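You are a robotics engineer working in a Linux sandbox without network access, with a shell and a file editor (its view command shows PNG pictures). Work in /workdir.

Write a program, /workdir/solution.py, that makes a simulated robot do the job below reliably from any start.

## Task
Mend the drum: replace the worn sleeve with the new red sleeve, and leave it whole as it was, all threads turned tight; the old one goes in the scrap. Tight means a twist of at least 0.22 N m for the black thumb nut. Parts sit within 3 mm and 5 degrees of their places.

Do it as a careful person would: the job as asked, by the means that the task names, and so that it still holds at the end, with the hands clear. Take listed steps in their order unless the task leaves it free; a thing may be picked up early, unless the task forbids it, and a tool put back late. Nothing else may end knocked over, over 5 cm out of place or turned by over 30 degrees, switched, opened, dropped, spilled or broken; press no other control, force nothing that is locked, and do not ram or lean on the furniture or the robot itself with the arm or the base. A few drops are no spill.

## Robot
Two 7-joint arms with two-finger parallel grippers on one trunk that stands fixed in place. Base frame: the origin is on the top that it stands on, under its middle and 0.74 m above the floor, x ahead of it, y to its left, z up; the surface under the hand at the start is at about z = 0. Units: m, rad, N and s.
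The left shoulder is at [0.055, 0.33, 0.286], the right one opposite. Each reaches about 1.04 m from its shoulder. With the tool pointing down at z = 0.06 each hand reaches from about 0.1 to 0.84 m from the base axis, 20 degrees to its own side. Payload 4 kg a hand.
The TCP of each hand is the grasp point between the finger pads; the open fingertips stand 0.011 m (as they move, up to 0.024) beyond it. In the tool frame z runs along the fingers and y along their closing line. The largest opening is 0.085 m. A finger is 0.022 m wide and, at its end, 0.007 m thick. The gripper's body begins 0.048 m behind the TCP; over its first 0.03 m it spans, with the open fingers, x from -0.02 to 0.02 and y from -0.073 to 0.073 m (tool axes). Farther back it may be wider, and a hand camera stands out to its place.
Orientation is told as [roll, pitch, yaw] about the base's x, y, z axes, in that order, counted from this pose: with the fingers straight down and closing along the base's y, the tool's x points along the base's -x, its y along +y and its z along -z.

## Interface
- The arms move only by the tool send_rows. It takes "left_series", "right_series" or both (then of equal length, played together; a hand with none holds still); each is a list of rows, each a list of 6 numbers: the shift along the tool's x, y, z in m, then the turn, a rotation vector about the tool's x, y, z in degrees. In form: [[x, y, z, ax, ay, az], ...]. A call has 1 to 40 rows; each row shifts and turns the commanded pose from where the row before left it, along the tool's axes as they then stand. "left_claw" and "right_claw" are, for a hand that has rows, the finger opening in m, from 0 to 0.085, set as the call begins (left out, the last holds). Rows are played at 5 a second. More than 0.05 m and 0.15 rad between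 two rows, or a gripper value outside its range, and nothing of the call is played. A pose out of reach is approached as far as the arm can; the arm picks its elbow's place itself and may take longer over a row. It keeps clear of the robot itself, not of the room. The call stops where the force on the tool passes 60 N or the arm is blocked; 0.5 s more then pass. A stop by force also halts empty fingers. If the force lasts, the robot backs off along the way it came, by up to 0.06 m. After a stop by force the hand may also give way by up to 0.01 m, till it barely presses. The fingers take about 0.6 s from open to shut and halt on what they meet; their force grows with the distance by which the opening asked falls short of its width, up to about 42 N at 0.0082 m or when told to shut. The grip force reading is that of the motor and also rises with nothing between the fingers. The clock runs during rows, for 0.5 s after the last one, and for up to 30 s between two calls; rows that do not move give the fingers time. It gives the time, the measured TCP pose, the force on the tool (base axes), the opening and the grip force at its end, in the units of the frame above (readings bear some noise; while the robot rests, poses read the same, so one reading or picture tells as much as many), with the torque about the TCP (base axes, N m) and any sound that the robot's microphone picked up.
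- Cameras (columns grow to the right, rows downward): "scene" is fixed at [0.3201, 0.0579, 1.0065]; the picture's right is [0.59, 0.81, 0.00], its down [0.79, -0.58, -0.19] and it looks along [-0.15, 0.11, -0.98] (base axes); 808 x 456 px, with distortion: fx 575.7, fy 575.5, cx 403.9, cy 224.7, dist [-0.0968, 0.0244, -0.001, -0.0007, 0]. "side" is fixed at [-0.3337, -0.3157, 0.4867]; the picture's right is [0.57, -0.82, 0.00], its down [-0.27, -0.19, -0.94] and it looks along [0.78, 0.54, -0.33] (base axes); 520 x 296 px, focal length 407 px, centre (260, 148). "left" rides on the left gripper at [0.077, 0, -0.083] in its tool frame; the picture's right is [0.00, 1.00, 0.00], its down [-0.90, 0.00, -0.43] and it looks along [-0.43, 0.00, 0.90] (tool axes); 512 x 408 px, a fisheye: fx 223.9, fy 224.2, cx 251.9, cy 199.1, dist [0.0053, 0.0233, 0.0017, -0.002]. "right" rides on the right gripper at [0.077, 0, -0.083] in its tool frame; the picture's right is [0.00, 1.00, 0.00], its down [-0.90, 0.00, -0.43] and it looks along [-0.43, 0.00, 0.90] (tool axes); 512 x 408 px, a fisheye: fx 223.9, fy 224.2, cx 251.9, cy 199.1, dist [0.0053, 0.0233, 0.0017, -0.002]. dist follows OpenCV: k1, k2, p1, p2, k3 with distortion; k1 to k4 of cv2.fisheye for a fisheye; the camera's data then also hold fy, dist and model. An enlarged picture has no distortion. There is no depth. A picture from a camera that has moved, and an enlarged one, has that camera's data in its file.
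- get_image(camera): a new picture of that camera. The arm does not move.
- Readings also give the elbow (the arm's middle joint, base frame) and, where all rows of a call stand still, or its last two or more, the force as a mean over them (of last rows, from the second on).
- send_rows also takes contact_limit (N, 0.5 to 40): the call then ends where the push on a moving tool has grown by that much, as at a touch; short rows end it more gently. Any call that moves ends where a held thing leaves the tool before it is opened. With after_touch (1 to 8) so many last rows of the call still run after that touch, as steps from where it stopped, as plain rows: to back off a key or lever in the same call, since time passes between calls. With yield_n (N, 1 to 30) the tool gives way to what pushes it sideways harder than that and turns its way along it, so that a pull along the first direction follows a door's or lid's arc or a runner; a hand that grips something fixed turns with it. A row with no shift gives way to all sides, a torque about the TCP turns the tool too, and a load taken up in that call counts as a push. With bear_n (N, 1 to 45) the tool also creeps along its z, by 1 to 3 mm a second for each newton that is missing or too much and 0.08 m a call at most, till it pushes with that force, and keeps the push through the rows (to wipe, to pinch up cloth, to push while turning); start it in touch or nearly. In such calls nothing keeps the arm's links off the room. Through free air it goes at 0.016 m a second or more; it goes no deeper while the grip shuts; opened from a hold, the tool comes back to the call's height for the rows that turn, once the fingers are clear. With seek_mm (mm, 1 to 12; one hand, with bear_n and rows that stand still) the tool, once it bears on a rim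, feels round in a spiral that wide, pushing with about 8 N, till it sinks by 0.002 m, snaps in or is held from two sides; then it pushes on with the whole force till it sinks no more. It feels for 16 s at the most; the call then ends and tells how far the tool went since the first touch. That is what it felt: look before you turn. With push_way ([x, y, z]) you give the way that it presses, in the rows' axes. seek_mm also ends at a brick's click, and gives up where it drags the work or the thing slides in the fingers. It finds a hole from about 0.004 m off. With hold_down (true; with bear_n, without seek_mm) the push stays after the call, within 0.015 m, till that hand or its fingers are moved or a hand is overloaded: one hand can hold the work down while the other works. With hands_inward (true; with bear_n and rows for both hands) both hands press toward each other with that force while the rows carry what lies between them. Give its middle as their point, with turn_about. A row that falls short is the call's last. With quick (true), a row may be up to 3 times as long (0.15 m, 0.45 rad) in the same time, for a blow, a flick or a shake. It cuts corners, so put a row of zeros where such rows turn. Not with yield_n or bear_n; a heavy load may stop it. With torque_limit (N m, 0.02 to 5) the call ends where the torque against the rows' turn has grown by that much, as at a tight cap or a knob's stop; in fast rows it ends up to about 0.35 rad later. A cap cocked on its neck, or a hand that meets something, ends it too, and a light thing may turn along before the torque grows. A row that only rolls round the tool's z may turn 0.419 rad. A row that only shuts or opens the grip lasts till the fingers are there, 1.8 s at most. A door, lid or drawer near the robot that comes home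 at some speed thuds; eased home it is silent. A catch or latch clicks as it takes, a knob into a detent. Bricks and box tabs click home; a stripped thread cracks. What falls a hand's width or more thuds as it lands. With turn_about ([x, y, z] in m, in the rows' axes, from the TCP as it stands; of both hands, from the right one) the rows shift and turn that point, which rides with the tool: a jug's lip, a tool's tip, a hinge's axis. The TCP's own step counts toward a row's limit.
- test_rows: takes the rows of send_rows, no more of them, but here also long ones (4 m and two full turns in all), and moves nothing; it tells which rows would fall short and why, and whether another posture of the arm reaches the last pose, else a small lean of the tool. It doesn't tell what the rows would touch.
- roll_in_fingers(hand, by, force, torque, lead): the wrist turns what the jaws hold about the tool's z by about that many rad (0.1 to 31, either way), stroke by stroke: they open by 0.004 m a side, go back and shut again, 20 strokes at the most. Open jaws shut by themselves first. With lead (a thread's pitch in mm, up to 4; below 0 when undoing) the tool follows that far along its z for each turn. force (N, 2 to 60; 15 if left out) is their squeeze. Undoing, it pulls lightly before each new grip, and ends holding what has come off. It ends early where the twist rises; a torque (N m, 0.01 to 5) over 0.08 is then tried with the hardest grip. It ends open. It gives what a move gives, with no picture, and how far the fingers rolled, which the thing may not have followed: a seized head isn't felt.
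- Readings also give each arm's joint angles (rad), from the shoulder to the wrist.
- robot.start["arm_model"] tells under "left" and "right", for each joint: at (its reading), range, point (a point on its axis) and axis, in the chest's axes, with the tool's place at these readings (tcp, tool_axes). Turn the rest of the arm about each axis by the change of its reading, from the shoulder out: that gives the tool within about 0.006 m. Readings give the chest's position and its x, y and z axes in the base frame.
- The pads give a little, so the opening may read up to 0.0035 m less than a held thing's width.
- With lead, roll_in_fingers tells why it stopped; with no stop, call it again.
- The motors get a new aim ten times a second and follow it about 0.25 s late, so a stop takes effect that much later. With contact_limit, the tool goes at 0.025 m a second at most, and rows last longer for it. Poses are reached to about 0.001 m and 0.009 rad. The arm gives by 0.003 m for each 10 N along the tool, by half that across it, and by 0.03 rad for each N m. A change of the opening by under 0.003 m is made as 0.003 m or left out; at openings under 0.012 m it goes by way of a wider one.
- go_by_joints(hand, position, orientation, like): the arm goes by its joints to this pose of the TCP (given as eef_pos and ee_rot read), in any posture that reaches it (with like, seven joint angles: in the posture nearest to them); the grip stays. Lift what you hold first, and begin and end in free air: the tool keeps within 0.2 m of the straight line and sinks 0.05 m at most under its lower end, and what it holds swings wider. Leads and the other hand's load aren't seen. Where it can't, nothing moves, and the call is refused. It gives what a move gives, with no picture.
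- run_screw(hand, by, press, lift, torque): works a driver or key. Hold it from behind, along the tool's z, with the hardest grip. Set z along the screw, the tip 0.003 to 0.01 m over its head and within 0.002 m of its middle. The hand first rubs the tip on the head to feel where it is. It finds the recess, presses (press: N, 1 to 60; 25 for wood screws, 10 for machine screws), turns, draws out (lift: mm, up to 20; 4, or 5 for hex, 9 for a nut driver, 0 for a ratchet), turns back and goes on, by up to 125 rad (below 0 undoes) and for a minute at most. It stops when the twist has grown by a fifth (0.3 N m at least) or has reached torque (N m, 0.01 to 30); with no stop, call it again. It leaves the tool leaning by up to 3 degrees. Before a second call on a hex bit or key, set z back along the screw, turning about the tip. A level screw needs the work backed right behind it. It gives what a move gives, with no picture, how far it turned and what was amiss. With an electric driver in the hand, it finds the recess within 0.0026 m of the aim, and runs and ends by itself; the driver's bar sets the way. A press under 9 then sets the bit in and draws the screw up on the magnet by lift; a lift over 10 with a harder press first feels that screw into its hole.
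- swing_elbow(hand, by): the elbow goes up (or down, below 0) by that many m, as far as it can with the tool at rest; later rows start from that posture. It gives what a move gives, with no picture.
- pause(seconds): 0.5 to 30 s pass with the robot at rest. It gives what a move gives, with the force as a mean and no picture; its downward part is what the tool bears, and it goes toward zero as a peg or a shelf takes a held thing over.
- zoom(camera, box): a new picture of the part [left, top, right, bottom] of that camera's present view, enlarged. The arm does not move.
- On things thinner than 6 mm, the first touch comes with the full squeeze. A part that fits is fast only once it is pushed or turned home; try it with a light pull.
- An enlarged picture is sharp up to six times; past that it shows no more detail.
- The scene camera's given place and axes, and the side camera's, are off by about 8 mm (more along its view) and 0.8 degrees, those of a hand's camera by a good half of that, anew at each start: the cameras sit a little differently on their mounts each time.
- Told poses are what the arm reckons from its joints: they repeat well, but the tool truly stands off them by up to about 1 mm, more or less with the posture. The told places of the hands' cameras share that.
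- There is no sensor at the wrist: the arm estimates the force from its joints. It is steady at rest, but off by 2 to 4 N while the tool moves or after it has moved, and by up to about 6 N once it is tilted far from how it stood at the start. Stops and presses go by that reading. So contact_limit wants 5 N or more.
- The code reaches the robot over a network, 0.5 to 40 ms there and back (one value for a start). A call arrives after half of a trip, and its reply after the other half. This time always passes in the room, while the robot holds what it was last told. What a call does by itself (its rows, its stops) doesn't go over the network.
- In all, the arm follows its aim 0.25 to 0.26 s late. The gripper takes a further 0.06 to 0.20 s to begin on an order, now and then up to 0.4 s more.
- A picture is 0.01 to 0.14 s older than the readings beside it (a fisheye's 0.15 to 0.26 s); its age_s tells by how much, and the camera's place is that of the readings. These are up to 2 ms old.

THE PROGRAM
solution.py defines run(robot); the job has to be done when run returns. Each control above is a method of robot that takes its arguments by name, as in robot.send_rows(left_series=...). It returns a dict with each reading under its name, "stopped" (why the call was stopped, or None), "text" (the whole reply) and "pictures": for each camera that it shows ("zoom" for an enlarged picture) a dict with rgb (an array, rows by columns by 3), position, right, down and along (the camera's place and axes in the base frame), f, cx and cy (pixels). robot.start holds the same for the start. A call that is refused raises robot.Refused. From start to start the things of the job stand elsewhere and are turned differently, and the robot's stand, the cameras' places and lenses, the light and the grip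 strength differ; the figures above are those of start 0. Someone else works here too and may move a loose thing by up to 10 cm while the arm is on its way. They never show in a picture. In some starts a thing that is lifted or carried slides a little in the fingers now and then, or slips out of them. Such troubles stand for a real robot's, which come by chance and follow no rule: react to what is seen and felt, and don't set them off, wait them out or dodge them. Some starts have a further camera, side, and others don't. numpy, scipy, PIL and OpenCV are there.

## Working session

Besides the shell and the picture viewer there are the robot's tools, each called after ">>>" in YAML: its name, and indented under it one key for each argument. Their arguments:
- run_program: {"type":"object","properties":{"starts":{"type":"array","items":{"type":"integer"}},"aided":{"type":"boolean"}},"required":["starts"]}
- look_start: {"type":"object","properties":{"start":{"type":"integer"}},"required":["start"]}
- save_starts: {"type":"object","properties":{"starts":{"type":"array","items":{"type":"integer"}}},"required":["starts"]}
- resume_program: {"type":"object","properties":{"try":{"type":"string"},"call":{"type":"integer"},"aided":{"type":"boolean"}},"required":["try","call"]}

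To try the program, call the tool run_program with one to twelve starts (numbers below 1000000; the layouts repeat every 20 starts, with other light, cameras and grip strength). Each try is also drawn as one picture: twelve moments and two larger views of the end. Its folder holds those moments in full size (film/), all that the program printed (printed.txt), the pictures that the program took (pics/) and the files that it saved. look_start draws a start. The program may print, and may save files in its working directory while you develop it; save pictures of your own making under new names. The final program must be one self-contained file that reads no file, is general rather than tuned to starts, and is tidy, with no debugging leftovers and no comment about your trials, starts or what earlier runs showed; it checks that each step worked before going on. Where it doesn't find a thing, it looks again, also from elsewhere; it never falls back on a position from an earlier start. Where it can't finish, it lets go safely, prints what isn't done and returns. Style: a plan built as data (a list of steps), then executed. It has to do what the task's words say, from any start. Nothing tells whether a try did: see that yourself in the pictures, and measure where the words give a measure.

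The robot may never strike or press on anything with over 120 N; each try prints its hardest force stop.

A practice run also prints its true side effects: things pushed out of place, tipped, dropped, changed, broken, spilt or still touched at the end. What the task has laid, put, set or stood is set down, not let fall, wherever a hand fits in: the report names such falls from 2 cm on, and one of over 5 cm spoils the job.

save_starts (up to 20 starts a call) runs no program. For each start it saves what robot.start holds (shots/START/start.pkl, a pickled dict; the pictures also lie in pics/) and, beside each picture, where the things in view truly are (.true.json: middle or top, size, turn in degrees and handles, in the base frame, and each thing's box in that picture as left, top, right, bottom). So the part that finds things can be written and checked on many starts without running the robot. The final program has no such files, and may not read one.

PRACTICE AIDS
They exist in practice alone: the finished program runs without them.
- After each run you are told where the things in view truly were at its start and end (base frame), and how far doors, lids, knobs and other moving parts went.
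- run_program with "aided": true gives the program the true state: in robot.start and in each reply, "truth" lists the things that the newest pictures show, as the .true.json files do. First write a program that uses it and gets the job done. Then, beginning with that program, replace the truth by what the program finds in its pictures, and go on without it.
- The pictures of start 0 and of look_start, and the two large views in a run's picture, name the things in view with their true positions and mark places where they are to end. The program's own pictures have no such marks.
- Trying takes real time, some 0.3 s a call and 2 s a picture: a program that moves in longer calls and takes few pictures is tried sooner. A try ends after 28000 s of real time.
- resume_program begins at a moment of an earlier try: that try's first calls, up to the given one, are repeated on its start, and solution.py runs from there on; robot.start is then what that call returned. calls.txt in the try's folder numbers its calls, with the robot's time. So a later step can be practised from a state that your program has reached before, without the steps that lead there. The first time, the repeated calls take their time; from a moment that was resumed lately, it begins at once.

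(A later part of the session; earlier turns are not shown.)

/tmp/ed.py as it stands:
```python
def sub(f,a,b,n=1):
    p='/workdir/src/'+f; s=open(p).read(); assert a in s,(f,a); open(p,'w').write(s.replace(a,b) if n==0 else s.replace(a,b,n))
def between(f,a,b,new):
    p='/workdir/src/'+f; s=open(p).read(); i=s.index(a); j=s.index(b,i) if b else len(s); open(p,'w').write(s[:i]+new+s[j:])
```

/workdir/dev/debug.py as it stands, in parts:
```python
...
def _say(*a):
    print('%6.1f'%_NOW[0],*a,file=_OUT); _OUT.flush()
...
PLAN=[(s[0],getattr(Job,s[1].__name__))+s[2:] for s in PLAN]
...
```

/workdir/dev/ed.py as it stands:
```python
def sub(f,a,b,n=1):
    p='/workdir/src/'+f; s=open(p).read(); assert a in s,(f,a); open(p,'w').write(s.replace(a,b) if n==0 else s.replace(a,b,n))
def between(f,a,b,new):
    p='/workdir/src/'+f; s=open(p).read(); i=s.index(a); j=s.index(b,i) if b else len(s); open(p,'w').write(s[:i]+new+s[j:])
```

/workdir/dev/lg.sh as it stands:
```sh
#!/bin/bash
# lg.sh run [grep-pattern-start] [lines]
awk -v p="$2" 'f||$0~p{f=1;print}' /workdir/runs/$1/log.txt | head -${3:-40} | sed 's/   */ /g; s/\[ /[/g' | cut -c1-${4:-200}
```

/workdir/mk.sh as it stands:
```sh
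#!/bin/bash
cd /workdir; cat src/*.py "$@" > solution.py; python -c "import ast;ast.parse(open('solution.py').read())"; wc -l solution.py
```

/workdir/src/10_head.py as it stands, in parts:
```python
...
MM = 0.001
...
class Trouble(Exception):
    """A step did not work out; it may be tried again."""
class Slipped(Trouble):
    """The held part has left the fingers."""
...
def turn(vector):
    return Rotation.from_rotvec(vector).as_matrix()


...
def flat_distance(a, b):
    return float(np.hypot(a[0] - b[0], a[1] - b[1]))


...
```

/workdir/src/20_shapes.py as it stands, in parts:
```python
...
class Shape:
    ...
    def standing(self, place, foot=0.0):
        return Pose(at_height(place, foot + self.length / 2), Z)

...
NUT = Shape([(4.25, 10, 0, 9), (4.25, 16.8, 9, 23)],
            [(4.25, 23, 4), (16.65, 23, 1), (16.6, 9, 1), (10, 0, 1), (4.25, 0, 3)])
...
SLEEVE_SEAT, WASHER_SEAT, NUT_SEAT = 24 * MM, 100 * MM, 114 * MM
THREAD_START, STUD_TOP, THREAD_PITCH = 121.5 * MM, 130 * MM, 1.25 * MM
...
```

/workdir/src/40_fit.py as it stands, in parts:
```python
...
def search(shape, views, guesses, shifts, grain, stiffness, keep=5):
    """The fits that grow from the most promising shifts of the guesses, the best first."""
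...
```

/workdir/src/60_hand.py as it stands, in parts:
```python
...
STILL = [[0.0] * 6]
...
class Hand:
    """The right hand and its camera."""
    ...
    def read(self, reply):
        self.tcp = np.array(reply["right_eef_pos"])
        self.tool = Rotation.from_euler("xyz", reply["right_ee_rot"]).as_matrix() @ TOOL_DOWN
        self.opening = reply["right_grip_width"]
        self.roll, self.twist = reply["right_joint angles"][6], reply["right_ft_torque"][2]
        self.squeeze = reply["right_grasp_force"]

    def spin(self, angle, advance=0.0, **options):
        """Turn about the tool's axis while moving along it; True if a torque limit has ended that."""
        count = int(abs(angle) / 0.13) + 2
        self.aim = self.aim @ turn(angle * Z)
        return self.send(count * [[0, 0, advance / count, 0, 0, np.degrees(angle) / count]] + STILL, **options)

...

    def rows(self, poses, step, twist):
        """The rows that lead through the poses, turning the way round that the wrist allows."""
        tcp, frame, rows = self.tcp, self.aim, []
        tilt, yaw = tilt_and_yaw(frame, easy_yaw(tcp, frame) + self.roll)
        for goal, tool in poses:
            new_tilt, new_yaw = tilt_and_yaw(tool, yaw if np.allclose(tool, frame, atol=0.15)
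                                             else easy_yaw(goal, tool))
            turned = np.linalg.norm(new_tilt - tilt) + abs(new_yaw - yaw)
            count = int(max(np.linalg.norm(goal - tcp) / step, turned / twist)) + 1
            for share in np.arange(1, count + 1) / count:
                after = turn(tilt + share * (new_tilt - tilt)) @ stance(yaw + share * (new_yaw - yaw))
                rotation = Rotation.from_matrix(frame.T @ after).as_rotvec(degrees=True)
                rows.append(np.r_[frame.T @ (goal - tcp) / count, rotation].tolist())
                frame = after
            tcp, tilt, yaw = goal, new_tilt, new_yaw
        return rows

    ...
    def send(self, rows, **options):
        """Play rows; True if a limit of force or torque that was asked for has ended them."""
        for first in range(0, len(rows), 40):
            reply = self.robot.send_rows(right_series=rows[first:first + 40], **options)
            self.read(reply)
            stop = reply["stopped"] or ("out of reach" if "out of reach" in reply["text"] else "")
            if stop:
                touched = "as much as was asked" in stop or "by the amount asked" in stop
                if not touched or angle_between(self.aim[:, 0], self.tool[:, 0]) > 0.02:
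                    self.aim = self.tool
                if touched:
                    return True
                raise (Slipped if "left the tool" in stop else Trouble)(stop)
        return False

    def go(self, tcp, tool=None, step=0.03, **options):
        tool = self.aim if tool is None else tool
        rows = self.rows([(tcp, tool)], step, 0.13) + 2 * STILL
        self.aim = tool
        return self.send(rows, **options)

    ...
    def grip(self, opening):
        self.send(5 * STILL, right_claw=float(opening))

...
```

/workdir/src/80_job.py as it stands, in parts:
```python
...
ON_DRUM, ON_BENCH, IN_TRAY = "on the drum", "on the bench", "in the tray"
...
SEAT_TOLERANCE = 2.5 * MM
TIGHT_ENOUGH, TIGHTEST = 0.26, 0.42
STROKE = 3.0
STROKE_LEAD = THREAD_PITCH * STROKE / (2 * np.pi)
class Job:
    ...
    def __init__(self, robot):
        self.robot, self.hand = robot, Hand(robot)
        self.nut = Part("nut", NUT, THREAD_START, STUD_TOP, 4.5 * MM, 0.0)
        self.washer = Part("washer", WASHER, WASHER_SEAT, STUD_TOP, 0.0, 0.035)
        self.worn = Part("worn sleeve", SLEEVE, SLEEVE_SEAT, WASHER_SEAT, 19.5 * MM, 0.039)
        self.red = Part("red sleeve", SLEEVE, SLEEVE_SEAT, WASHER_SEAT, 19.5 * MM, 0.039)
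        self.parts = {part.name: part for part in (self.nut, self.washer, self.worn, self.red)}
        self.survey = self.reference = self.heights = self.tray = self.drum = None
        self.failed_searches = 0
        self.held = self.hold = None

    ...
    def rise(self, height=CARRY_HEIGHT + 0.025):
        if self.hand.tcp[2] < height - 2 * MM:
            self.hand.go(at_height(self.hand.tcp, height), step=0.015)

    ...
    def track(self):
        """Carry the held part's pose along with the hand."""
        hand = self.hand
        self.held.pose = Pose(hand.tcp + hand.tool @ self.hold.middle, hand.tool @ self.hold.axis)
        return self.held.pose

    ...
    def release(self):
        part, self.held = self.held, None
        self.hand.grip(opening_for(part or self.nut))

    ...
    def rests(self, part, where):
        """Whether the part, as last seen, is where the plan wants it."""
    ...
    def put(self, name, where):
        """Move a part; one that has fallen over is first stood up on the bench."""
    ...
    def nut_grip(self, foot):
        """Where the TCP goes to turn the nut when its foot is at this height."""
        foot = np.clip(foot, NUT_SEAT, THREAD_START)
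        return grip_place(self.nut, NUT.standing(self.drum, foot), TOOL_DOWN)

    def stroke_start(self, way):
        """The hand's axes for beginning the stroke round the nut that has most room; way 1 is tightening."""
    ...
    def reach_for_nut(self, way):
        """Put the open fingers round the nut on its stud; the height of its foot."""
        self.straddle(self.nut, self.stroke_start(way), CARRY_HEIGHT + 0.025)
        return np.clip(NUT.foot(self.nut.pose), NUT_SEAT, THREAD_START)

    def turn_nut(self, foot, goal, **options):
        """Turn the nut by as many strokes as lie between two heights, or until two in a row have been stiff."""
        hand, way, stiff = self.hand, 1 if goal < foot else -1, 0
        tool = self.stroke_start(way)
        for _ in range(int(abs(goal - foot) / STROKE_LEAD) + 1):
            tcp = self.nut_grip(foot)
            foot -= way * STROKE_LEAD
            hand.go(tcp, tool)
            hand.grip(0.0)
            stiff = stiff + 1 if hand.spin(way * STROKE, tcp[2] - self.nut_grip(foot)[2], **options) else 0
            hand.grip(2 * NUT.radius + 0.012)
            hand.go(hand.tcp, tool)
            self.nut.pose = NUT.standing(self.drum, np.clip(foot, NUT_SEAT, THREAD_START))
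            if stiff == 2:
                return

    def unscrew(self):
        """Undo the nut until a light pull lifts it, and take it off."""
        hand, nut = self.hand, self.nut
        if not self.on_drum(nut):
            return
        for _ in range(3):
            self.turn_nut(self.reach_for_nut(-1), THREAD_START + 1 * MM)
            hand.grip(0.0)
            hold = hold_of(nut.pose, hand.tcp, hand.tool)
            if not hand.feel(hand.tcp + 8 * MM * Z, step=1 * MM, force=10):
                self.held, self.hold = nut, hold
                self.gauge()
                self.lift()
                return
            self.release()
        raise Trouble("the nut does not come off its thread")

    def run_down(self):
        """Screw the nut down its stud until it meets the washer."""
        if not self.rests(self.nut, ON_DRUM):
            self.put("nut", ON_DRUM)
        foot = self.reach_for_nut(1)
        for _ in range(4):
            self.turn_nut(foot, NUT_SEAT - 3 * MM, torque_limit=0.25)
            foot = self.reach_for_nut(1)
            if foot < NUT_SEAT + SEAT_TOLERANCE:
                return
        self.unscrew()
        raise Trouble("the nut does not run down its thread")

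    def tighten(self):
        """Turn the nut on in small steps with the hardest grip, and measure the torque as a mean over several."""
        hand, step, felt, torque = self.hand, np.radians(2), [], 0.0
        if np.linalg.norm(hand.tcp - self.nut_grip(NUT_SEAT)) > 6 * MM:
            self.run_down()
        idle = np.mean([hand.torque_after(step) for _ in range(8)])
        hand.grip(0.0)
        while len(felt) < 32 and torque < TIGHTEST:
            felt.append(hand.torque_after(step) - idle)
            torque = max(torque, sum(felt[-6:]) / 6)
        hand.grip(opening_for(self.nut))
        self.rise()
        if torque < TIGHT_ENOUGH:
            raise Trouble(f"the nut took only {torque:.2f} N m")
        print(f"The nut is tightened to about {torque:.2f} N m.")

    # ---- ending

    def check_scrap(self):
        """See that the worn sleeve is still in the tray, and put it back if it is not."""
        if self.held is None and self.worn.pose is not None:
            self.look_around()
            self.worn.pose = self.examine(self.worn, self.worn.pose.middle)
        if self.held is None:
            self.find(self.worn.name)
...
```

>>> run_program:
  starts: [0,2,5,6,7,8,9,10,12,17]
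  aided: true

```text
start 0: the program ran to its end; ended at 960 s after 477 calls; force stops 0; side effects: none; picture: runs/019_start0/film.png
truly, at the start (base frame, m): red sleeve middle [0.267, -0.014, 0.038], turned -16.0 degrees; clamp washer middle [0.325, 0.16, 0.107], turned -90.0 degrees; black thumb nut middle [0.325, 0.16, 0.125], turned -90.0 degrees; worn sleeve middle [0.325, 0.16, 0.062], turned -90.0 degrees; scrap top [0.276, 0.341, 0.004], turned -98.0 degrees; leaflet middle [0.558, 0.075, 0.133], turned -94.0 degrees; wide green sleeve middle [0.365, -0.06, 0.038], turned 90.0 degrees; scrap tray middle [0.276, 0.341, 0.015], turned -98.0 degrees; red cone ring middle [0.365, -0.22, 0.012], turned -90.0 degrees; domed knob middle [0.295, -0.22, 0.016], turned 90.0 degrees
truly, at the end (base frame, m): red sleeve middle [0.325, 0.16, 0.062], turned -17.0 degrees; clamp washer middle [0.325, 0.16, 0.107], turned -75.0 degrees; black thumb nut middle [0.325, 0.16, 0.125], turned 116.0 degrees; worn sleeve middle [0.281, 0.344, 0.042], turned -60.0 degrees; scrap top [0.276, 0.341, 0.004], turned -98.0 degrees; wide green sleeve middle [0.365, -0.06, 0.038], turned 90.0 degrees; domed knob middle [0.295, -0.22, 0.016], turned 90.0 degrees; leaflet middle [0.558, 0.075, 0.133], turned -94.0 degrees; red cone ring middle [0.365, -0.22, 0.012], turned -90.0 degrees
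tighten the nut: the nut took only 0.13 N m
The nut is tightened to about 0.43 N m.
The drum has its new sleeve, and the worn one is in the scrap.
t 960.4 pics 82

start 2: the program ran to its end; ended at 867 s after 416 calls; force stops 0; side effects: none; picture: runs/019_start2/film.png
truly, at the start (base frame, m): red sleeve middle [0.261, -0.033, 0.038], turned 10.0 degrees; clamp washer middle [0.275, 0.11, 0.107], turned -90.0 degrees; black thumb nut middle [0.275, 0.11, 0.125], turned -90.0 degrees; worn sleeve middle [0.275, 0.11, 0.062], turned -90.0 degrees; scrap top [0.194, 0.262, 0.004], turned -81.0 degrees; leaflet middle [0.469, 0.046, 0.133], turned -93.0 degrees; scrap tray middle [0.194, 0.262, 0.015], turned -81.0 degrees; wide green sleeve middle [0.315, -0.11, 0.038], turned 90.0 degrees
truly, at the end (base frame, m): red sleeve middle [0.275, 0.11, 0.062], turned 11.0 degrees; clamp washer middle [0.275, 0.11, 0.107], turned -75.0 degrees; black thumb nut middle [0.275, 0.11, 0.125], turned 144.0 degrees; worn sleeve middle [0.2, 0.265, 0.042], turned -75.0 degrees; scrap top [0.194, 0.262, 0.004], turned -81.0 degrees; wide green sleeve middle [0.315, -0.11, 0.038], turned 90.0 degrees; leaflet middle [0.469, 0.046, 0.133], turned -93.0 degrees; scrap tray middle [0.194, 0.262, 0.015], turned -81.0 degrees; domed knob middle [0.245, -0.27, 0.016], turned 90.0 degrees; red cone ring middle [0.315, -0.27, 0.012], turned -90.0 degrees
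slide the red sleeve on: the red sleeve is no longer where it was
The nut is tightened to about 0.45 N m.
The drum has its new sleeve, and the worn one is in the scrap.
t 867.1 pics 88

start 5: the program ran to its end; ended at 886 s after 423 calls; force stops 0; side effects: none; picture: runs/019_start5/film.png
truly, at the start (base frame, m): red sleeve middle [0.324, -0.038, 0.038], turned 106.0 degrees; clamp washer middle [0.375, 0.16, 0.107], turned -90.0 degrees; black thumb nut middle [0.375, 0.16, 0.125], turned -90.0 degrees; worn sleeve middle [0.375, 0.16, 0.062], turned -90.0 degrees; scrap top [0.382, 0.339, 0.004], turned -71.0 degrees; leaflet middle [0.572, 0.075, 0.133], turned -90.0 degrees; wide green sleeve middle [0.415, -0.06, 0.038], turned 90.0 degrees; scrap tray middle [0.382, 0.339, 0.015], turned -71.0 degrees; red cone ring middle [0.415, -0.22, 0.012], turned -90.0 degrees; domed knob middle [0.345, -0.22, 0.016], turned 90.0 degrees
truly, at the end (base frame, m): red sleeve middle [0.375, 0.16, 0.062], turned 136.0 degrees; clamp washer middle [0.375, 0.16, 0.107], turned -90.0 degrees; black thumb nut middle [0.375, 0.16, 0.125], turned 171.0 degrees; worn sleeve middle [0.38, 0.342, 0.042], turned -90.0 degrees; scrap top [0.382, 0.339, 0.004], turned -71.0 degrees; wide green sleeve middle [0.415, -0.06, 0.038], turned 90.0 degrees; domed knob middle [0.345, -0.22, 0.016], turned 90.0 degrees; leaflet middle [0.572, 0.075, 0.133], turned -90.0 degrees
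The nut is tightened to about 0.43 N m.
The drum has its new sleeve, and the worn one is in the scrap.
t 886.4 pics 80

start 6: the program ran to its end; ended at 865 s after 407 calls; force stops 0; side effects: none; picture: runs/019_start6/film.png
truly, at the start (base frame, m): red sleeve middle [0.257, 0.042, 0.038], turned 23.0 degrees; clamp washer middle [0.375, 0.11, 0.107], turned -90.0 degrees; black thumb nut middle [0.375, 0.11, 0.125], turned -90.0 degrees; worn sleeve middle [0.375, 0.11, 0.062], turned -90.0 degrees; scrap top [0.317, 0.258, 0.004], turned -78.0 degrees; leaflet middle [0.573, 0.015, 0.133], turned -89.0 degrees; wide green sleeve middle [0.415, -0.11, 0.038], turned 90.0 degrees; scrap tray middle [0.317, 0.258, 0.015], turned -78.0 degrees; red cone ring middle [0.415, -0.27, 0.012], turned -90.0 degrees; domed knob middle [0.345, -0.27, 0.016], turned 90.0 degrees
truly, at the end (base frame, m): red sleeve middle [0.375, 0.11, 0.062], turned 68.0 degrees; clamp washer middle [0.375, 0.11, 0.107], turned -16.0 degrees; black thumb nut middle [0.375, 0.11, 0.125], turned 161.0 degrees; worn sleeve middle [0.32, 0.256, 0.042], turned -90.0 degrees; scrap top [0.317, 0.258, 0.004], turned -78.0 degrees; wide green sleeve middle [0.415, -0.11, 0.038], turned 90.0 degrees; scrap tray middle [0.317, 0.258, 0.015], turned -78.0 degrees; leaflet middle [0.573, 0.015, 0.133], turned -89.0 degrees
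The nut is tightened to about 0.43 N m.
The drum has its new sleeve, and the worn one is in the scrap.
t 865.2 pics 78

start 7: the program ran to its end; ended at 929 s after 441 calls; force stops 0; side effects: none; picture: runs/019_start7/film.png
truly, at the start (base frame, m): red sleeve middle [0.36, 0.003, 0.038], turned -40.0 degrees; clamp washer middle [0.325, 0.11, 0.107], turned -90.0 degrees; black thumb nut middle [0.325, 0.11, 0.125], turned -90.0 degrees; worn sleeve middle [0.325, 0.11, 0.062], turned -90.0 degrees; scrap top [0.254, 0.247, 0.004], turned -89.0 degrees; leaflet middle [0.556, 0.037, 0.133], turned -93.0 degrees; wide green sleeve middle [0.365, -0.11, 0.038], turned 90.0 degrees; scrap tray middle [0.254, 0.247, 0.015], turned -89.0 degrees
truly, at the end (base frame, m): red sleeve middle [0.325, 0.11, 0.062], turned -40.0 degrees; clamp washer middle [0.325, 0.11, 0.107], turned -106.0 degrees; black thumb nut middle [0.325, 0.11, 0.125], turned 116.0 degrees; worn sleeve middle [0.254, 0.244, 0.042], turned -90.0 degrees; scrap top [0.254, 0.247, 0.004], turned -89.0 degrees; wide green sleeve middle [0.365, -0.11, 0.038], turned 90.0 degrees; scrap tray middle [0.254, 0.247, 0.015], turned -89.0 degrees; leaflet middle [0.556, 0.037, 0.133], turned -93.0 degrees; domed knob middle [0.295, -0.27, 0.016], turned 90.0 degrees
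put the washer back: the washer is no longer where it was
The nut is tightened to about 0.40 N m.
The drum has its new sleeve, and the worn one is in the scrap.
t 928.8 pics 91

start 8: the program ran to its end; ended at 884 s after 409 calls; force stops 0; side effects: none; picture: runs/019_start8/film.png
truly, at the start (base frame, m): red sleeve middle [0.245, 0.163, 0.038], turned 160.0 degrees; clamp washer middle [0.325, 0.11, 0.107], turned -90.0 degrees; black thumb nut middle [0.325, 0.11, 0.125], turned -90.0 degrees; worn sleeve middle [0.325, 0.11, 0.062], turned -90.0 degrees; scrap top [0.383, 0.285, 0.004], turned -78.0 degrees; leaflet middle [0.575, 0.096, 0.133], turned -89.0 degrees; wide green sleeve middle [0.365, -0.11, 0.038], turned 90.0 degrees; scrap tray middle [0.383, 0.285, 0.015], turned -78.0 degrees
truly, at the end (base frame, m): red sleeve middle [0.326, 0.11, 0.062], turned 160.0 degrees; clamp washer middle [0.326, 0.11, 0.107], turned -75.0 degrees; black thumb nut middle [0.325, 0.11, 0.125], turned -54.0 degrees; worn sleeve middle [0.383, 0.285, 0.042], turned -120.0 degrees; scrap top [0.383, 0.285, 0.004], turned -78.0 degrees; wide green sleeve middle [0.365, -0.11, 0.038], turned 90.0 degrees; domed knob middle [0.295, -0.27, 0.016], turned 90.0 degrees; leaflet middle [0.575, 0.096, 0.133], turned -89.0 degrees
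The nut is tightened to about 0.43 N m.
The drum has its new sleeve, and the worn one is in the scrap.
t 884.1 pics 78

start 9: the program ran to its end; ended at 995 s after 477 calls; force stops 0; side effects: none; picture: runs/019_start9/film.png
truly, at the start (base frame, m): red sleeve middle [0.241, -0.092, 0.038], turned -67.0 degrees; clamp washer middle [0.375, 0.11, 0.107], turned -90.0 degrees; black thumb nut middle [0.375, 0.11, 0.125], turned -90.0 degrees; worn sleeve middle [0.375, 0.11, 0.062], turned -90.0 degrees; scrap top [0.301, 0.288, 0.004], turned -75.0 degrees; scrap tray middle [0.301, 0.288, 0.015], turned -75.0 degrees; wide green sleeve middle [0.415, -0.11, 0.038], turned 90.0 degrees; leaflet middle [0.62, 0.168, 0.133], turned -87.0 degrees; red cone ring middle [0.415, -0.27, 0.012], turned -90.0 degrees; domed knob middle [0.345, -0.27, 0.016], turned 90.0 degrees
truly, at the end (base frame, m): red sleeve middle [0.375, 0.111, 0.062], turned -66.0 degrees; clamp washer middle [0.375, 0.11, 0.107], turned -120.0 degrees; black thumb nut middle [0.375, 0.11, 0.125], turned 161.0 degrees; worn sleeve middle [0.301, 0.291, 0.042], turned -90.0 degrees; scrap top [0.301, 0.288, 0.004], turned -75.0 degrees; wide green sleeve middle [0.415, -0.11, 0.038], turned 90.0 degrees; scrap tray middle [0.301, 0.288, 0.015], turned -75.0 degrees
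set the nut aside: stopped in row 8 (right hand): the held thing left the tool; the commanded pose is now the measured one
slide the red sleeve on: the red sleeve is no longer where it was
The nut is tightened to about 0.43 N m.
The drum has its new sleeve, and the worn one is in the scrap.
t 994.5 pics 110

start 10: the program ran to its end; ended at 869 s after 408 calls; force stops 0; side effects: none; picture: runs/019_start10/film.png
truly, at the start (base frame, m): red sleeve middle [0.203, 0.09, 0.038], turned -52.0 degrees; clamp washer middle [0.375, 0.11, 0.107], turned -90.0 degrees; black thumb nut middle [0.375, 0.11, 0.125], turned -90.0 degrees; worn sleeve middle [0.375, 0.11, 0.062], turned -90.0 degrees; scrap top [0.355, 0.279, 0.004], turned -91.0 degrees; wide green sleeve middle [0.415, -0.11, 0.038], turned 90.0 degrees; leaflet middle [0.587, 0.062, 0.133], turned -87.0 degrees; scrap tray middle [0.355, 0.279, 0.015], turned -91.0 degrees; domed knob middle [0.345, -0.27, 0.016], turned 90.0 degrees; red cone ring middle [0.415, -0.27, 0.012], turned -90.0 degrees; label barrel middle [0.415, -0.34, 0.015], turned -90.0 degrees; brown foot ring middle [0.345, -0.34, 0.011], turned -90.0 degrees
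truly, at the end (base frame, m): red sleeve middle [0.375, 0.11, 0.062], turned -49.0 degrees; clamp washer middle [0.375, 0.11, 0.107], turned -15.0 degrees; black thumb nut middle [0.375, 0.11, 0.125], turned 128.0 degrees; worn sleeve middle [0.354, 0.28, 0.042], turned -85.0 degrees; scrap top [0.355, 0.279, 0.004], turned -91.0 degrees; wide green sleeve middle [0.415, -0.11, 0.038], turned 90.0 degrees; scrap tray middle [0.355, 0.279, 0.015], turned -91.0 degrees
The nut is tightened to about 0.45 N m.
The drum has its new sleeve, and the worn one is in the scrap.
t 869.0 pics 79

start 12: the program ran to its end; ended at 863 s after 404 calls; force stops 0; side effects: none; picture: runs/019_start12/film.png
truly, at the start (base frame, m): red sleeve middle [0.175, 0.033, 0.038], turned -15.0 degrees; clamp washer middle [0.375, 0.11, 0.107], turned -90.0 degrees; black thumb nut middle [0.375, 0.11, 0.125], turned -90.0 degrees; worn sleeve middle [0.375, 0.11, 0.062], turned -90.0 degrees; scrap top [0.279, 0.233, 0.004], turned -72.0 degrees; wide green sleeve middle [0.415, -0.11, 0.038], turned 90.0 degrees; leaflet middle [0.575, 0.066, 0.133], turned -91.0 degrees; scrap tray middle [0.279, 0.233, 0.015], turned -72.0 degrees; domed knob middle [0.345, -0.27, 0.016], turned 90.0 degrees; red cone ring middle [0.415, -0.27, 0.012], turned -90.0 degrees; label barrel middle [0.415, -0.34, 0.015], turned -90.0 degrees; brown foot ring middle [0.345, -0.34, 0.011], turned -90.0 degrees
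truly, at the end (base frame, m): red sleeve middle [0.375, 0.11, 0.062], turned 13.0 degrees; clamp washer middle [0.375, 0.11, 0.107], turned -97.0 degrees; black thumb nut middle [0.375, 0.11, 0.125], turned 155.0 degrees; worn sleeve middle [0.28, 0.231, 0.042], turned -89.0 degrees; scrap top [0.279, 0.233, 0.004], turned -72.0 degrees; wide green sleeve middle [0.415, -0.11, 0.038], turned 90.0 degrees; scrap tray middle [0.279, 0.233, 0.015], turned -72.0 degrees; leaflet middle [0.575, 0.066, 0.133], turned -91.0 degrees
The nut is tightened to about 0.45 N m.
The drum has its new sleeve, and the worn one is in the scrap.
t 862.6 pics 80

start 17: the program ran to its end; ended at 874 s after 412 calls; force stops 0; side effects: none; picture: runs/019_start17/film.png
truly, at the start (base frame, m): red sleeve middle [0.09, -0.064, 0.038], turned -152.0 degrees; clamp washer middle [0.202, -0.046, 0.107], turned -135.0 degrees; black thumb nut middle [0.202, -0.046, 0.125], turned -135.0 degrees; worn sleeve middle [0.202, -0.046, 0.062], turned -135.0 degrees; scrap top [0.332, 0.115, 0.004], turned -126.0 degrees; leaflet middle [0.351, -0.199, 0.133], turned -132.0 degrees; scrap tray middle [0.332, 0.115, 0.015], turned -126.0 degrees
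truly, at the end (base frame, m): red sleeve middle [0.202, -0.046, 0.062], turned -153.0 degrees; clamp washer middle [0.202, -0.045, 0.107], turned -141.0 degrees; black thumb nut middle [0.202, -0.046, 0.125], turned 156.0 degrees; worn sleeve middle [0.335, 0.117, 0.042], turned -110.0 degrees; scrap top [0.332, 0.115, 0.004], turned -126.0 degrees; leaflet middle [0.351, -0.199, 0.133], turned -132.0 degrees; scrap tray middle [0.332, 0.115, 0.015], turned -126.0 degrees; wide green sleeve middle [0.074, -0.23, 0.038], turned 45.0 degrees
The nut is tightened to about 0.41 N m.
The drum has its new sleeve, and the worn one is in the scrap.
t 874.1 pics 78
```

```bash
cd /workdir; python - <<'E'
import re,glob,numpy as np
for r in ['019_start17','019_start5','019_start2']:
    L=open(f'runs/{r}/log.txt').read().split('\n'); out=[]; cur=None
    for l in L:
        if '==' in l: cur=[l[7:30],[]]; out.append(cur)
        m=re.search(r' el (\S+) (\S+) (\S+)',l)
        if m: cur[1].append([float(x) for x in m.groups()])
    for t,e in out:
        if e:
            e=np.array(e); s=(e[:,0]-e[:,1])*.707
            print(r,t.ljust(24),'max out %.2f'%s.max(),'min y %.2f'%e[:,1].min(),'min z %.2f'%e[:,2].min(), 'last',e[-1])
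E
dev/lg.sh 019_start0 "== screw the nut" 190 200 | awk '/== tighten/{printf " T "} /limit=0.25/{printf "%s", ($0~/TOUCH/)?"S":"."} /glance/{print $0}'; dev/lg.sh 019_start9 "== set the nut" 60 150 | grep -v " send " | head -12
```

```text
019_start17 == fold the left arm aw  max out 0.23 min y -0.32 min z 0.70 last [ 0.01 -0.32  0.7 ]
019_start17 == find the drum         max out 0.33 min y -0.34 min z 0.61 last [ 0.09 -0.3   0.7 ]
019_start17 == find the red sleeve   max out 0.29 min y -0.37 min z 0.63 last [ 0.04 -0.37  0.7 ]
019_start17 == undo the nut          max out 0.30 min y -0.26 min z 0.69 last [ 0.09 -0.26  0.7 ]
019_start17 == set the nut aside     max out 0.22 min y -0.18 min z 0.61 last [ 0.15 -0.1   0.63]
019_start17 == set the washer aside  max out 0.25 min y -0.22 min z 0.59 last [ 0.14 -0.08  0.61]
019_start17 == put the worn sleeve   max out 0.27 min y -0.29 min z 0.59 last [ 0.22 -0.11  0.61]
019_start17 == slide the red sleeve  max out 0.28 min y -0.33 min z 0.63 last [ 0.14 -0.24  0.69]
019_start17 == put the washer back   max out 0.27 min y -0.27 min z 0.59 last [ 0.14 -0.21  0.68]
019_start17 == put the nut on its s  max out 0.26 min y -0.27 min z 0.61 last [ 0.1  -0.27  0.7 ]
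019_start17 == screw the nut down    max out 0.30 min y -0.28 min z 0.69 last [ 0.16 -0.25  0.69]
019_start17 == tighten the nut       max out 0.29 min y -0.27 min z 0.69 last [ 0.11 -0.27  0.7 ]
019_start17 == check the scrap       max out 0.28 min y -0.36 min z 0.63 last [ 0.15 -0.11  0.63]
019_start17 == take the hand away    max out 0.28 min y -0.28 min z 0.70 last [ 0.11 -0.28  0.7 ]
019_start5 == fold the left arm aw  max out 0.27 min y -0.35 min z 0.70 last [ 0.03 -0.35  0.7 ]
019_start5 == find the drum         max out 0.28 min y -0.35 min z 0.56 last [ 0.17 -0.08  0.6 ]
019_start5 == find the red sleeve   max out 0.28 min y -0.36 min z 0.63 last [ 0.04 -0.36  0.7 ]
019_start5 == undo the nut          max out 0.26 min y -0.11 min z 0.57 last [ 0.16 -0.06  0.59]
019_start5 == set the nut aside     max out 0.15 min y -0.11 min z 0.58 last [ 0.12 -0.06  0.6 ]
019_start5 == set the washer aside  max out 0.21 min y -0.16 min z 0.57 last [ 0.16 -0.1   0.62]
019_start5 == put the worn sleeve   max out 0.21 min y -0.16 min z 0.51 last [0.13 0.   0.53]
019_start5 == slide the red sleeve  max out 0.23 min y -0.22 min z 0.56 last [ 0.19 -0.06  0.58]
019_start5 == put the washer back   max out 0.21 min y -0.16 min z 0.58 last [ 0.18 -0.07  0.59]
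019_start5 == put the nut on its s  max out 0.18 min y -0.11 min z 0.58 last [ 0.18 -0.08  0.6 ]
019_start5 == screw the nut down    max out 0.28 min y -0.12 min z 0.57 last [ 0.28 -0.11  0.58]
019_start5 == tighten the nut       max out 0.28 min y -0.11 min z 0.57 last [ 0.25 -0.11  0.59]
019_start5 == check the scrap       max out 0.30 min y -0.34 min z 0.63 last [ 0.03 -0.34  0.71]
019_start5 == take the hand away    max out 0.30 min y -0.28 min z 0.70 last [ 0.14 -0.28  0.7 ]
019_start2 == fold the left arm aw  max out 0.27 min y -0.35 min z 0.70 last [ 0.03 -0.35  0.7 ]
019_start2 == find the drum         max out 0.28 min y -0.35 min z 0.62 last [ 0.1  -0.13  0.66]
019_start2 == find the red sleeve   max out 0.30 min y -0.37 min z 0.63 last [ 0.05 -0.37  0.7 ]
019_start2 == undo the nut          max out 0.24 min y -0.14 min z 0.62 last [ 0.09 -0.11  0.64]
019_start2 == set the nut aside     max out 0.13 min y -0.14 min z 0.60 last [ 0.05 -0.07  0.62]
019_start2 == set the washer aside  max out 0.22 min y -0.22 min z 0.62 last [ 0.12 -0.13  0.65]
019_start2 == put the worn sleeve   max out 0.23 min y -0.22 min z 0.54 last [ 0.12 -0.01  0.55]
019_start2 == slide the red sleeve  max out 0.28 min y -0.36 min z 0.58 last [ 0.12 -0.14  0.66]
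019_start2 == put the washer back   max out 0.23 min y -0.22 min z 0.62 last [ 0.16 -0.13  0.64]
019_start2 == put the nut on its s  max out 0.21 min y -0.15 min z 0.60 last [ 0.15 -0.14  0.65]
019_start2 == screw the nut down    max out 0.29 min y -0.17 min z 0.62 last [ 0.25 -0.15  0.62]
019_start2 == tighten the nut       max out 0.28 min y -0.16 min z 0.62 last [ 0.21 -0.16  0.64]
019_start2 == check the scrap       max out 0.31 min y -0.34 min z 0.62 last [ 0.15 -0.29  0.69]
019_start2 == take the hand away    max out 0.30 min y -0.28 min z 0.70 last [ 0.15 -0.28  0.7 ]
 541.8 glance nut pic 68 q 0.86 world [324.8 161.4 133.1] tilt 0.1 true [325. 160. 133.] 0
SS 569.8 glance nut pic 69 q 0.87 world [324.8 161.4 133. ] tilt 0.0 true [325. 160. 133.] 0
S...SS 669.0 glance nut pic 70 q 0.86 world [324.9 161.3 130. ] tilt 0.0 true [325. 160. 130.] 0
S....S.SS 805.5 glance nut pic 71 q 0.86 world [324.7 161.4 126.4] tilt 0.0 true [325. 160. 126.] 0
 T  864.3 glance nut pic 72 q 0.86 world [324.2 161.5 125.8] tilt 0.2 true [325. 160. 126.] 0
.SS 903.4 glance nut pic 73 q 0.86 world [324.7 161.4 125.9] tilt 0.1 true [325. 160. 125.] 0
 317.7 == set the nut aside
 320.4 gauge nut pic 26 q 0.85 hold [-0.7 0.4 15.6] tilt -0.1 world [364.5 -19.8 176.1] foot 164.6 true [366. -20. 176.] 0
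 320.4 still_there on the bench True
 320.4 landing cost 0.04 yaw -3.40 lean -0 [360. -20. 0.]
 322.5 !! TROUBLE Slipped stopped in row 8 (right hand): the held thing left the tool; the commanded pose is now the measured one
 351.9 examine nut pic 36 q 0.78 world [356.7 -54. 10.5] tilt 179.5 true [357. -55. 12.] 180 [355. -55. 0.]
 351.9 grip nut cost 1.06 yaw -1.05 lean -38
 362.9 glance nut pic 37 q 0.86 world [357.2 -55.9 10.7] tilt 179.6 true [357. -55. 12.] 180
 370.0 gauge nut pic 38 q 0.79 hold [4.4 -0.7 15.5] tilt 142.1 world [356.2 -55.6 11.5] foot -0.0 true [357. -55. 12.] 180
 374.0 gauge nut pic 39 q 0.90 hold [4.2 -0.6 15.5] tilt 142.2 world [356.3 -55.9 176.8] foot 165.3 true [357. -55. 177.] 180
 381.2 gauge nut pic 40 q 0.85 hold [3.4 0.2 15.1] tilt 142.0 world [253.9 48.7 183.1] foot 166.3 true [254. 49. 183.] 90
 381.2 still_there on the bench True
```

```bash
cd /workdir; dev/lg.sh 019_start0 "== screw the nut" 60 140 | tail -n +6 | cut -d' ' -f3- | sed 's/el [-0-9. ]*//' | head -48
```

```text
#270 send 3 pos [324.2 162.2 148.1] F [1.6 -0.3 0.6] Tz -0.13 w 57.6 g 0 
#271 send 3 pos [325.2 160.9 149.2] F [1.3 -0.6 0.6] Tz -0.17 w 57.6 g 0 
#272 send 5 pos [324.7 160.4 149.5] F [-0.8 -2.4 1.6] Tz -0.15 w 33.6 g 42 _claw=0 
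#273 send 26 pos [324.8 160.5 149.4] F [0.4 0. 1.1] Tz -0.04 w 33.6 g 42 limit=0.25 TOUCH
#274 send 5 pos [324.8 160.5 149.3] F [0.7 0.6 0.9] Tz -0.04 w 45.3 g 0 _claw=0.0456 
#275 send 7 pos [324.9 160.5 149.4] F [0.5 0.7 -1. ] Tz -0.08 w 45.3 g 0 
#276 send 3 pos [325.5 161.1 148.2] F [1.1 -0.7 -0.1] Tz 0.05 w 45.3 g 0 
#277 send 5 pos [324.4 160.8 148.7] F [0.4 -3.5 1.8] Tz -0.03 w 33.6 g 42 _claw=0 
#278 send 26 pos [324.8 161.3 148.4] F [0.8 -0.4 0.4] Tz -0.04 w 33.6 g 42 limit=0.25 TOUCH
#279 send 5 pos [324.8 161.3 148.4] F [1.3 -0.6 0. ] Tz -0.06 w 45.3 g 0 _claw=0.0456 
#280 send 10 pos [324.9 161.2 148.4] F [0.4 -0.7 -0.3] Tz -0.02 w 45.3 g 0 
#281 send 11 pos [325. 160.6 192.6] F [1.5 0.7 1.6] Tz -0.01 w 57.3 g 0 limit=10 _claw=0.0576 
glance nut pic 69 q 0.87 world [324.8 161.4 133. ] tilt 0.0 true [325. 160. 133.] 0
#283 send 5 pos [324.7 161.3 178.4] F [0.8 0.9 0.6] Tz 0.04 w 57.3 g 0 limit=7 
#284 send 8 pos [325.1 161.7 148.5] F [2.4 -0.3 1.3] Tz 0.17 w 57.3 g 0 limit=7 
#285 send 3 pos [325.1 161.7 148.7] F [2.6 -0.1 1.3] Tz 0.17 w 57.3 g 0 
#286 send 3 pos [324.3 160.8 149. ] F [2.7 -0.3 1. ] Tz 0.02 w 57.3 g 0 
#287 send 5 pos [324.4 160.7 148. ] F [-0.1 -2.2 0.9] Tz 0.02 w 33.6 g 42 _claw=0 
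#288 send 26 pos [325.1 161. 147.7] F [2.5 -0.9 1. ] Tz 0.12 w 33.6 g 41 limit=0.25 TOUCH
#289 send 5 pos [325.1 161. 147.7] F [0.9 0. 1.3] Tz 0.14 w 45.9 g 0 _claw=0.0456 
#290 send 11 pos [325.3 161.1 147.6] F [2.2 -1. 0.8] Tz 0.08 w 45.9 g 0 
#291 send 3 pos [325.2 161.1 147.5] F [2.2 -1.1 0.8] Tz 0.08 w 45.9 g 0 
#292 send 5 pos [324.8 160.4 148.6] F [1.2 -4.4 1.5] Tz 0.23 w 33.9 g 41 _claw=0 
#293 send 26 pos [325.1 160.2 147.9] F [1.7 -3.7 -0.3] Tz -0.01 w 33.9 g 42 limit=0.25 
#294 send 5 pos [324.7 161.5 147.9] F [1.6 0.4 -1.6] Tz -0.06 w 45.3 g 0 _claw=0.0456 
#295 send 26 pos [324.8 161.7 147.8] F [0.7 1. 1. ] Tz -0.02 w 45.3 g 0 
#296 send 3 pos [325. 160.7 147.2] F [1.7 0.9 0.5] Tz -0.04 w 45.3 g 0 
#297 send 5 pos [324.9 160.4 147.4] F [0.3 -1.6 2. ] Tz 0.1 w 33.3 g 42 _claw=0 
#298 send 26 pos [325.2 160. 147.1] F [1.8 -4.1 0.8] Tz 0.05 w 33.3 g 42 limit=0.25 
#299 send 5 pos [324.8 160.1 147.9] F [0.7 -0.7 -0.7] Tz 0.12 w 45.6 g 0 _claw=0.0456 
#300 send 26 pos [325.1 161.1 147.4] F [2.5 -1.2 0.9] Tz 0.0 w 45.6 g 0 
#301 send 3 pos [325. 161.1 147.2] F [2.2 -1.3 1.2] Tz 0.01 w 45.6 g 0 
#302 send 5 pos [324.8 160.6 147.3] F [1. -3.2 1.8] Tz 0.11 w 33.3 g 42 _claw=0 
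#303 send 26 pos [325.3 159.9 146.8] F [2.9 -5.3 0.2] Tz 0.26 w 33.3 g 41 limit=0.25 
#304 send 5 pos [325.3 159.9 146.8] F [1. -1.8 0.6] Tz 0.28 w 45.6 g 0 _claw=0.0456 
#305 send 26 pos [325.1 161.2 146.8] F [0.9 0.5 0.4] Tz 0.03 w 45.6 g 0 
#306 send 3 pos [325. 161.2 146.6] F [0.9 0.6 0. ] Tz 0.03 w 45.6 g 0 
#307 send 5 pos [324.5 160.6 147. ] F [-0.1 -1.9 0.9] Tz -0.02 w 33.6 g 42 _claw=0 
#308 send 26 pos [325.2 160.4 146.5] F [2.1 0. -0.5] Tz 0.15 w 33.6 g 42 limit=0.25 TOUCH
#309 send 5 pos [325.2 160.4 146.5] F [0.8 0.2 -0.4] Tz 0.18 w 45.3 g 0 _claw=0.0456 
#310 send 16 pos [325.6 160.5 146.2] F [1.6 0. 1.2] Tz 0.07 w 45.3 g 0 
#311 send 3 pos [325. 161.3 146.2] F [1.2 0.2 1.5] Tz 0.03 w 45.3 g 0 
#312 send 5 pos [324.5 160.5 146.2] F [-0.4 -1.8 1.7] Tz 0.03 w 32.7 g 42 _claw=0 
#313 send 26 pos [325.4 160.6 146. ] F [2.8 -1.1 -0.3] Tz 0.07 w 32.7 g 42 limit=0.25 TOUCH
#314 send 5 pos [325.4 160.6 146. ] F [1.7 -0.1 -0.4] Tz 0.11 w 45.6 g 0 _claw=0.0456 
#315 send 17 pos [325.1 160.3 146.5] F [0.4 -1. 1.8] Tz 0.11 w 45.6 g 0 
#316 send 11 pos [325.3 161.7 189.3] F [3.1 -0.8 0.1] Tz -0.03 w 57.6 g 0 limit=10 _claw=0.0576 
glance nut pic 70 q 0.86 world [324.9 161.3 130. ] tilt 0.0 true [325. 160. 130.] 0
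```

```bash
cd /workdir; python - <<'E'
exec(open('/workdir/dev/ed.py').read())
between('60_hand.py','    def spin(','    def rows(','''    def spin(self, angle, advance=0.0):
        """Turn about the tool's axis while moving along it; the torque about the vertical that is felt then."""
        count = int(abs(angle) / 0.13) + 2
        self.aim = self.aim @ turn(angle * Z)
        self.send(count * [[0, 0, advance / count, 0, 0, np.degrees(angle) / count]] + STILL)
        return self.twist

''')
sub('60_hand.py','touched = "as much as was asked" in stop or "by the amount asked" in stop','touched = "as much as was asked" in stop')
sub('60_hand.py','"""Play rows; True if a limit of force or torque that was asked for has ended them."""','"""Play rows; True if a touch that was asked for has ended them."""')
between('80_job.py','    def turn_nut(','    def unscrew(','''    def turn_nut(self, foot, goal, claw):
        """Turn the nut by as many strokes as lie between two heights of its foot."""
        hand, way = self.hand, 1 if goal < foot else -1
        tool = self.stroke_start(way)
        for _ in range(int(abs(goal - foot) / STROKE_LEAD) + 1):
            tcp = self.nut_grip(foot)
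            foot -= way * STROKE_LEAD
            hand.go(tcp, tool)
            hand.grip(claw)
            hand.spin(way * STROKE, tcp[2] - self.nut_grip(foot)[2])
            hand.grip(2 * NUT.radius + 0.012)
            hand.go(hand.tcp, tool)
            self.nut.pose = NUT.standing(self.drum, np.clip(foot, NUT_SEAT, THREAD_START))

''')
sub('80_job.py','self.turn_nut(self.reach_for_nut(-1), THREAD_START + 1 * MM)\n            hand.grip(0.0)','self.turn_nut(self.reach_for_nut(-1), THREAD_START + 1 * MM, HARDEST_GRIP)\n            hand.grip(HARDEST_GRIP)')
between('80_job.py','    def run_down(','    # ---- ending','''    def run_down(self):
        """Screw the nut down its stud with a mild grip, which slips once the nut meets the washer."""
        if not self.rests(self.nut, ON_DRUM):
            self.put("nut", ON_DRUM)
        foot = self.reach_for_nut(1)
        for _ in range(2):
            self.turn_nut(foot, NUT_SEAT - 2 * MM, MILD_GRIP)
            foot = self.reach_for_nut(1)
            if foot < NUT_SEAT + SEAT_TOLERANCE:
                return
        self.unscrew()
        raise Trouble("the nut does not run down its thread")

    def tighten(self):
        """Turn the nut on in small steps with the hardest grip, and measure the torque as a mean over several."""
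        hand, step, felt, torque = self.hand, np.radians(2), [], 0.0
        if np.linalg.norm(hand.tcp - self.nut_grip(NUT_SEAT)) > 6 * MM:
            self.run_down()
        idle = np.mean([hand.spin(step) for _ in range(10)])
        hand.grip(HARDEST_GRIP)
        while len(felt) < 40 and torque < TIGHTEST:
            felt.append(hand.spin(step) - idle)
            torque = sum(felt[-8:]) / 8
        self.release()
        self.rise()
        if torque < TIGHT_ENOUGH:
            raise Trouble(f"the nut took only {torque:.2f} N m")
        print(f"The nut is tightened to about {torque:.2f} N m.")

''')
sub('80_job.py','TIGHT_ENOUGH, TIGHTEST = 0.26, 0.42\n','''TIGHT_ENOUGH, TIGHTEST = 0.28, 0.42
HARDEST_GRIP, MILD_GRIP = 0.0, 2 * NUT.radius - 4.5 * MM
''')
sub('80_job.py','4.5 * MM, 0.0)','4.5 * MM, HARDEST_GRIP)')
E
cat > dev/drop.py <<'E'


# ======== practice only: drop parts on purpose, to try the recovery
_DROP={'rng':None,'due':None}
_perform2=perform
def perform(job,title,*a):
    if _DROP['rng'] is None: _DROP['rng']=np.random.default_rng(int(job.robot.start['pictures']['right']['rgb'].sum())+_SEED)
    rng=_DROP['rng']; _DROP['due']=None
    if any(w in title for w in _STEPS) and rng.random()<_CHANCE: _DROP['due']=rng.uniform(0.03,0.42)
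    return _perform2(job,title,*a)
_send=Hand.send
def _dsend(self,rows,**o):
    job=_JOB[0]
    if job.held is not None and _DROP['due'] is not None and 'right_claw' not in o:
        way=np.cumsum(np.linalg.norm(np.array(rows)[:,:3],axis=1))
        if way[-1]>_DROP['due'] and way[-1]>0.02:
            k=int(np.searchsorted(way,_DROP['due']))+1; rng=_DROP['rng']; _DROP['due']=None
            _send(self,rows[:k],**o); self.aim=self.tool; pose=job.track()
            foot=job.held.shape.foot(pose); near=flat_distance(pose.middle,job.drum)<0.02
            if foot>(0.135 if near else 0.03):
                t=rng.normal(0,4,2).clip(-5.5,5.5); _send(self,2*[[0,0,0,t[0],t[1],0]]); self.aim=self.tool
            _say('## DROP',job.held.name,pose.middle*1e3)
            _send(self,3*STILL,right_claw=0.07); self.aim=self.tool
            raise Slipped('dropped for practice')
        _DROP['due']-=way[-1]
    return _send(self,rows,**o)
Hand.send=_dsend
E
cat > dev/mkdrop.sh <<'E'
#!/bin/bash
# mkdrop.sh "steps python list" chance seed [last-step-word]
cd /workdir; echo "_STEPS=$1; _CHANCE=$2; _SEED=$3" > dev/_p.py
if [ -n "$4" ]; then echo "PLAN=PLAN[:1+[i for i,s in enumerate(PLAN) if '$4' in s[0]][0]]" >> dev/_p.py; fi
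./mk.sh dev/debug.py dev/drop.py dev/_p.py
E
chmod +x dev/mkdrop.sh; dev/mkdrop.sh "['aside','worn','slide','back','its stud']" 0.7 1 "its stud"
```

```text
1506 solution.py
```

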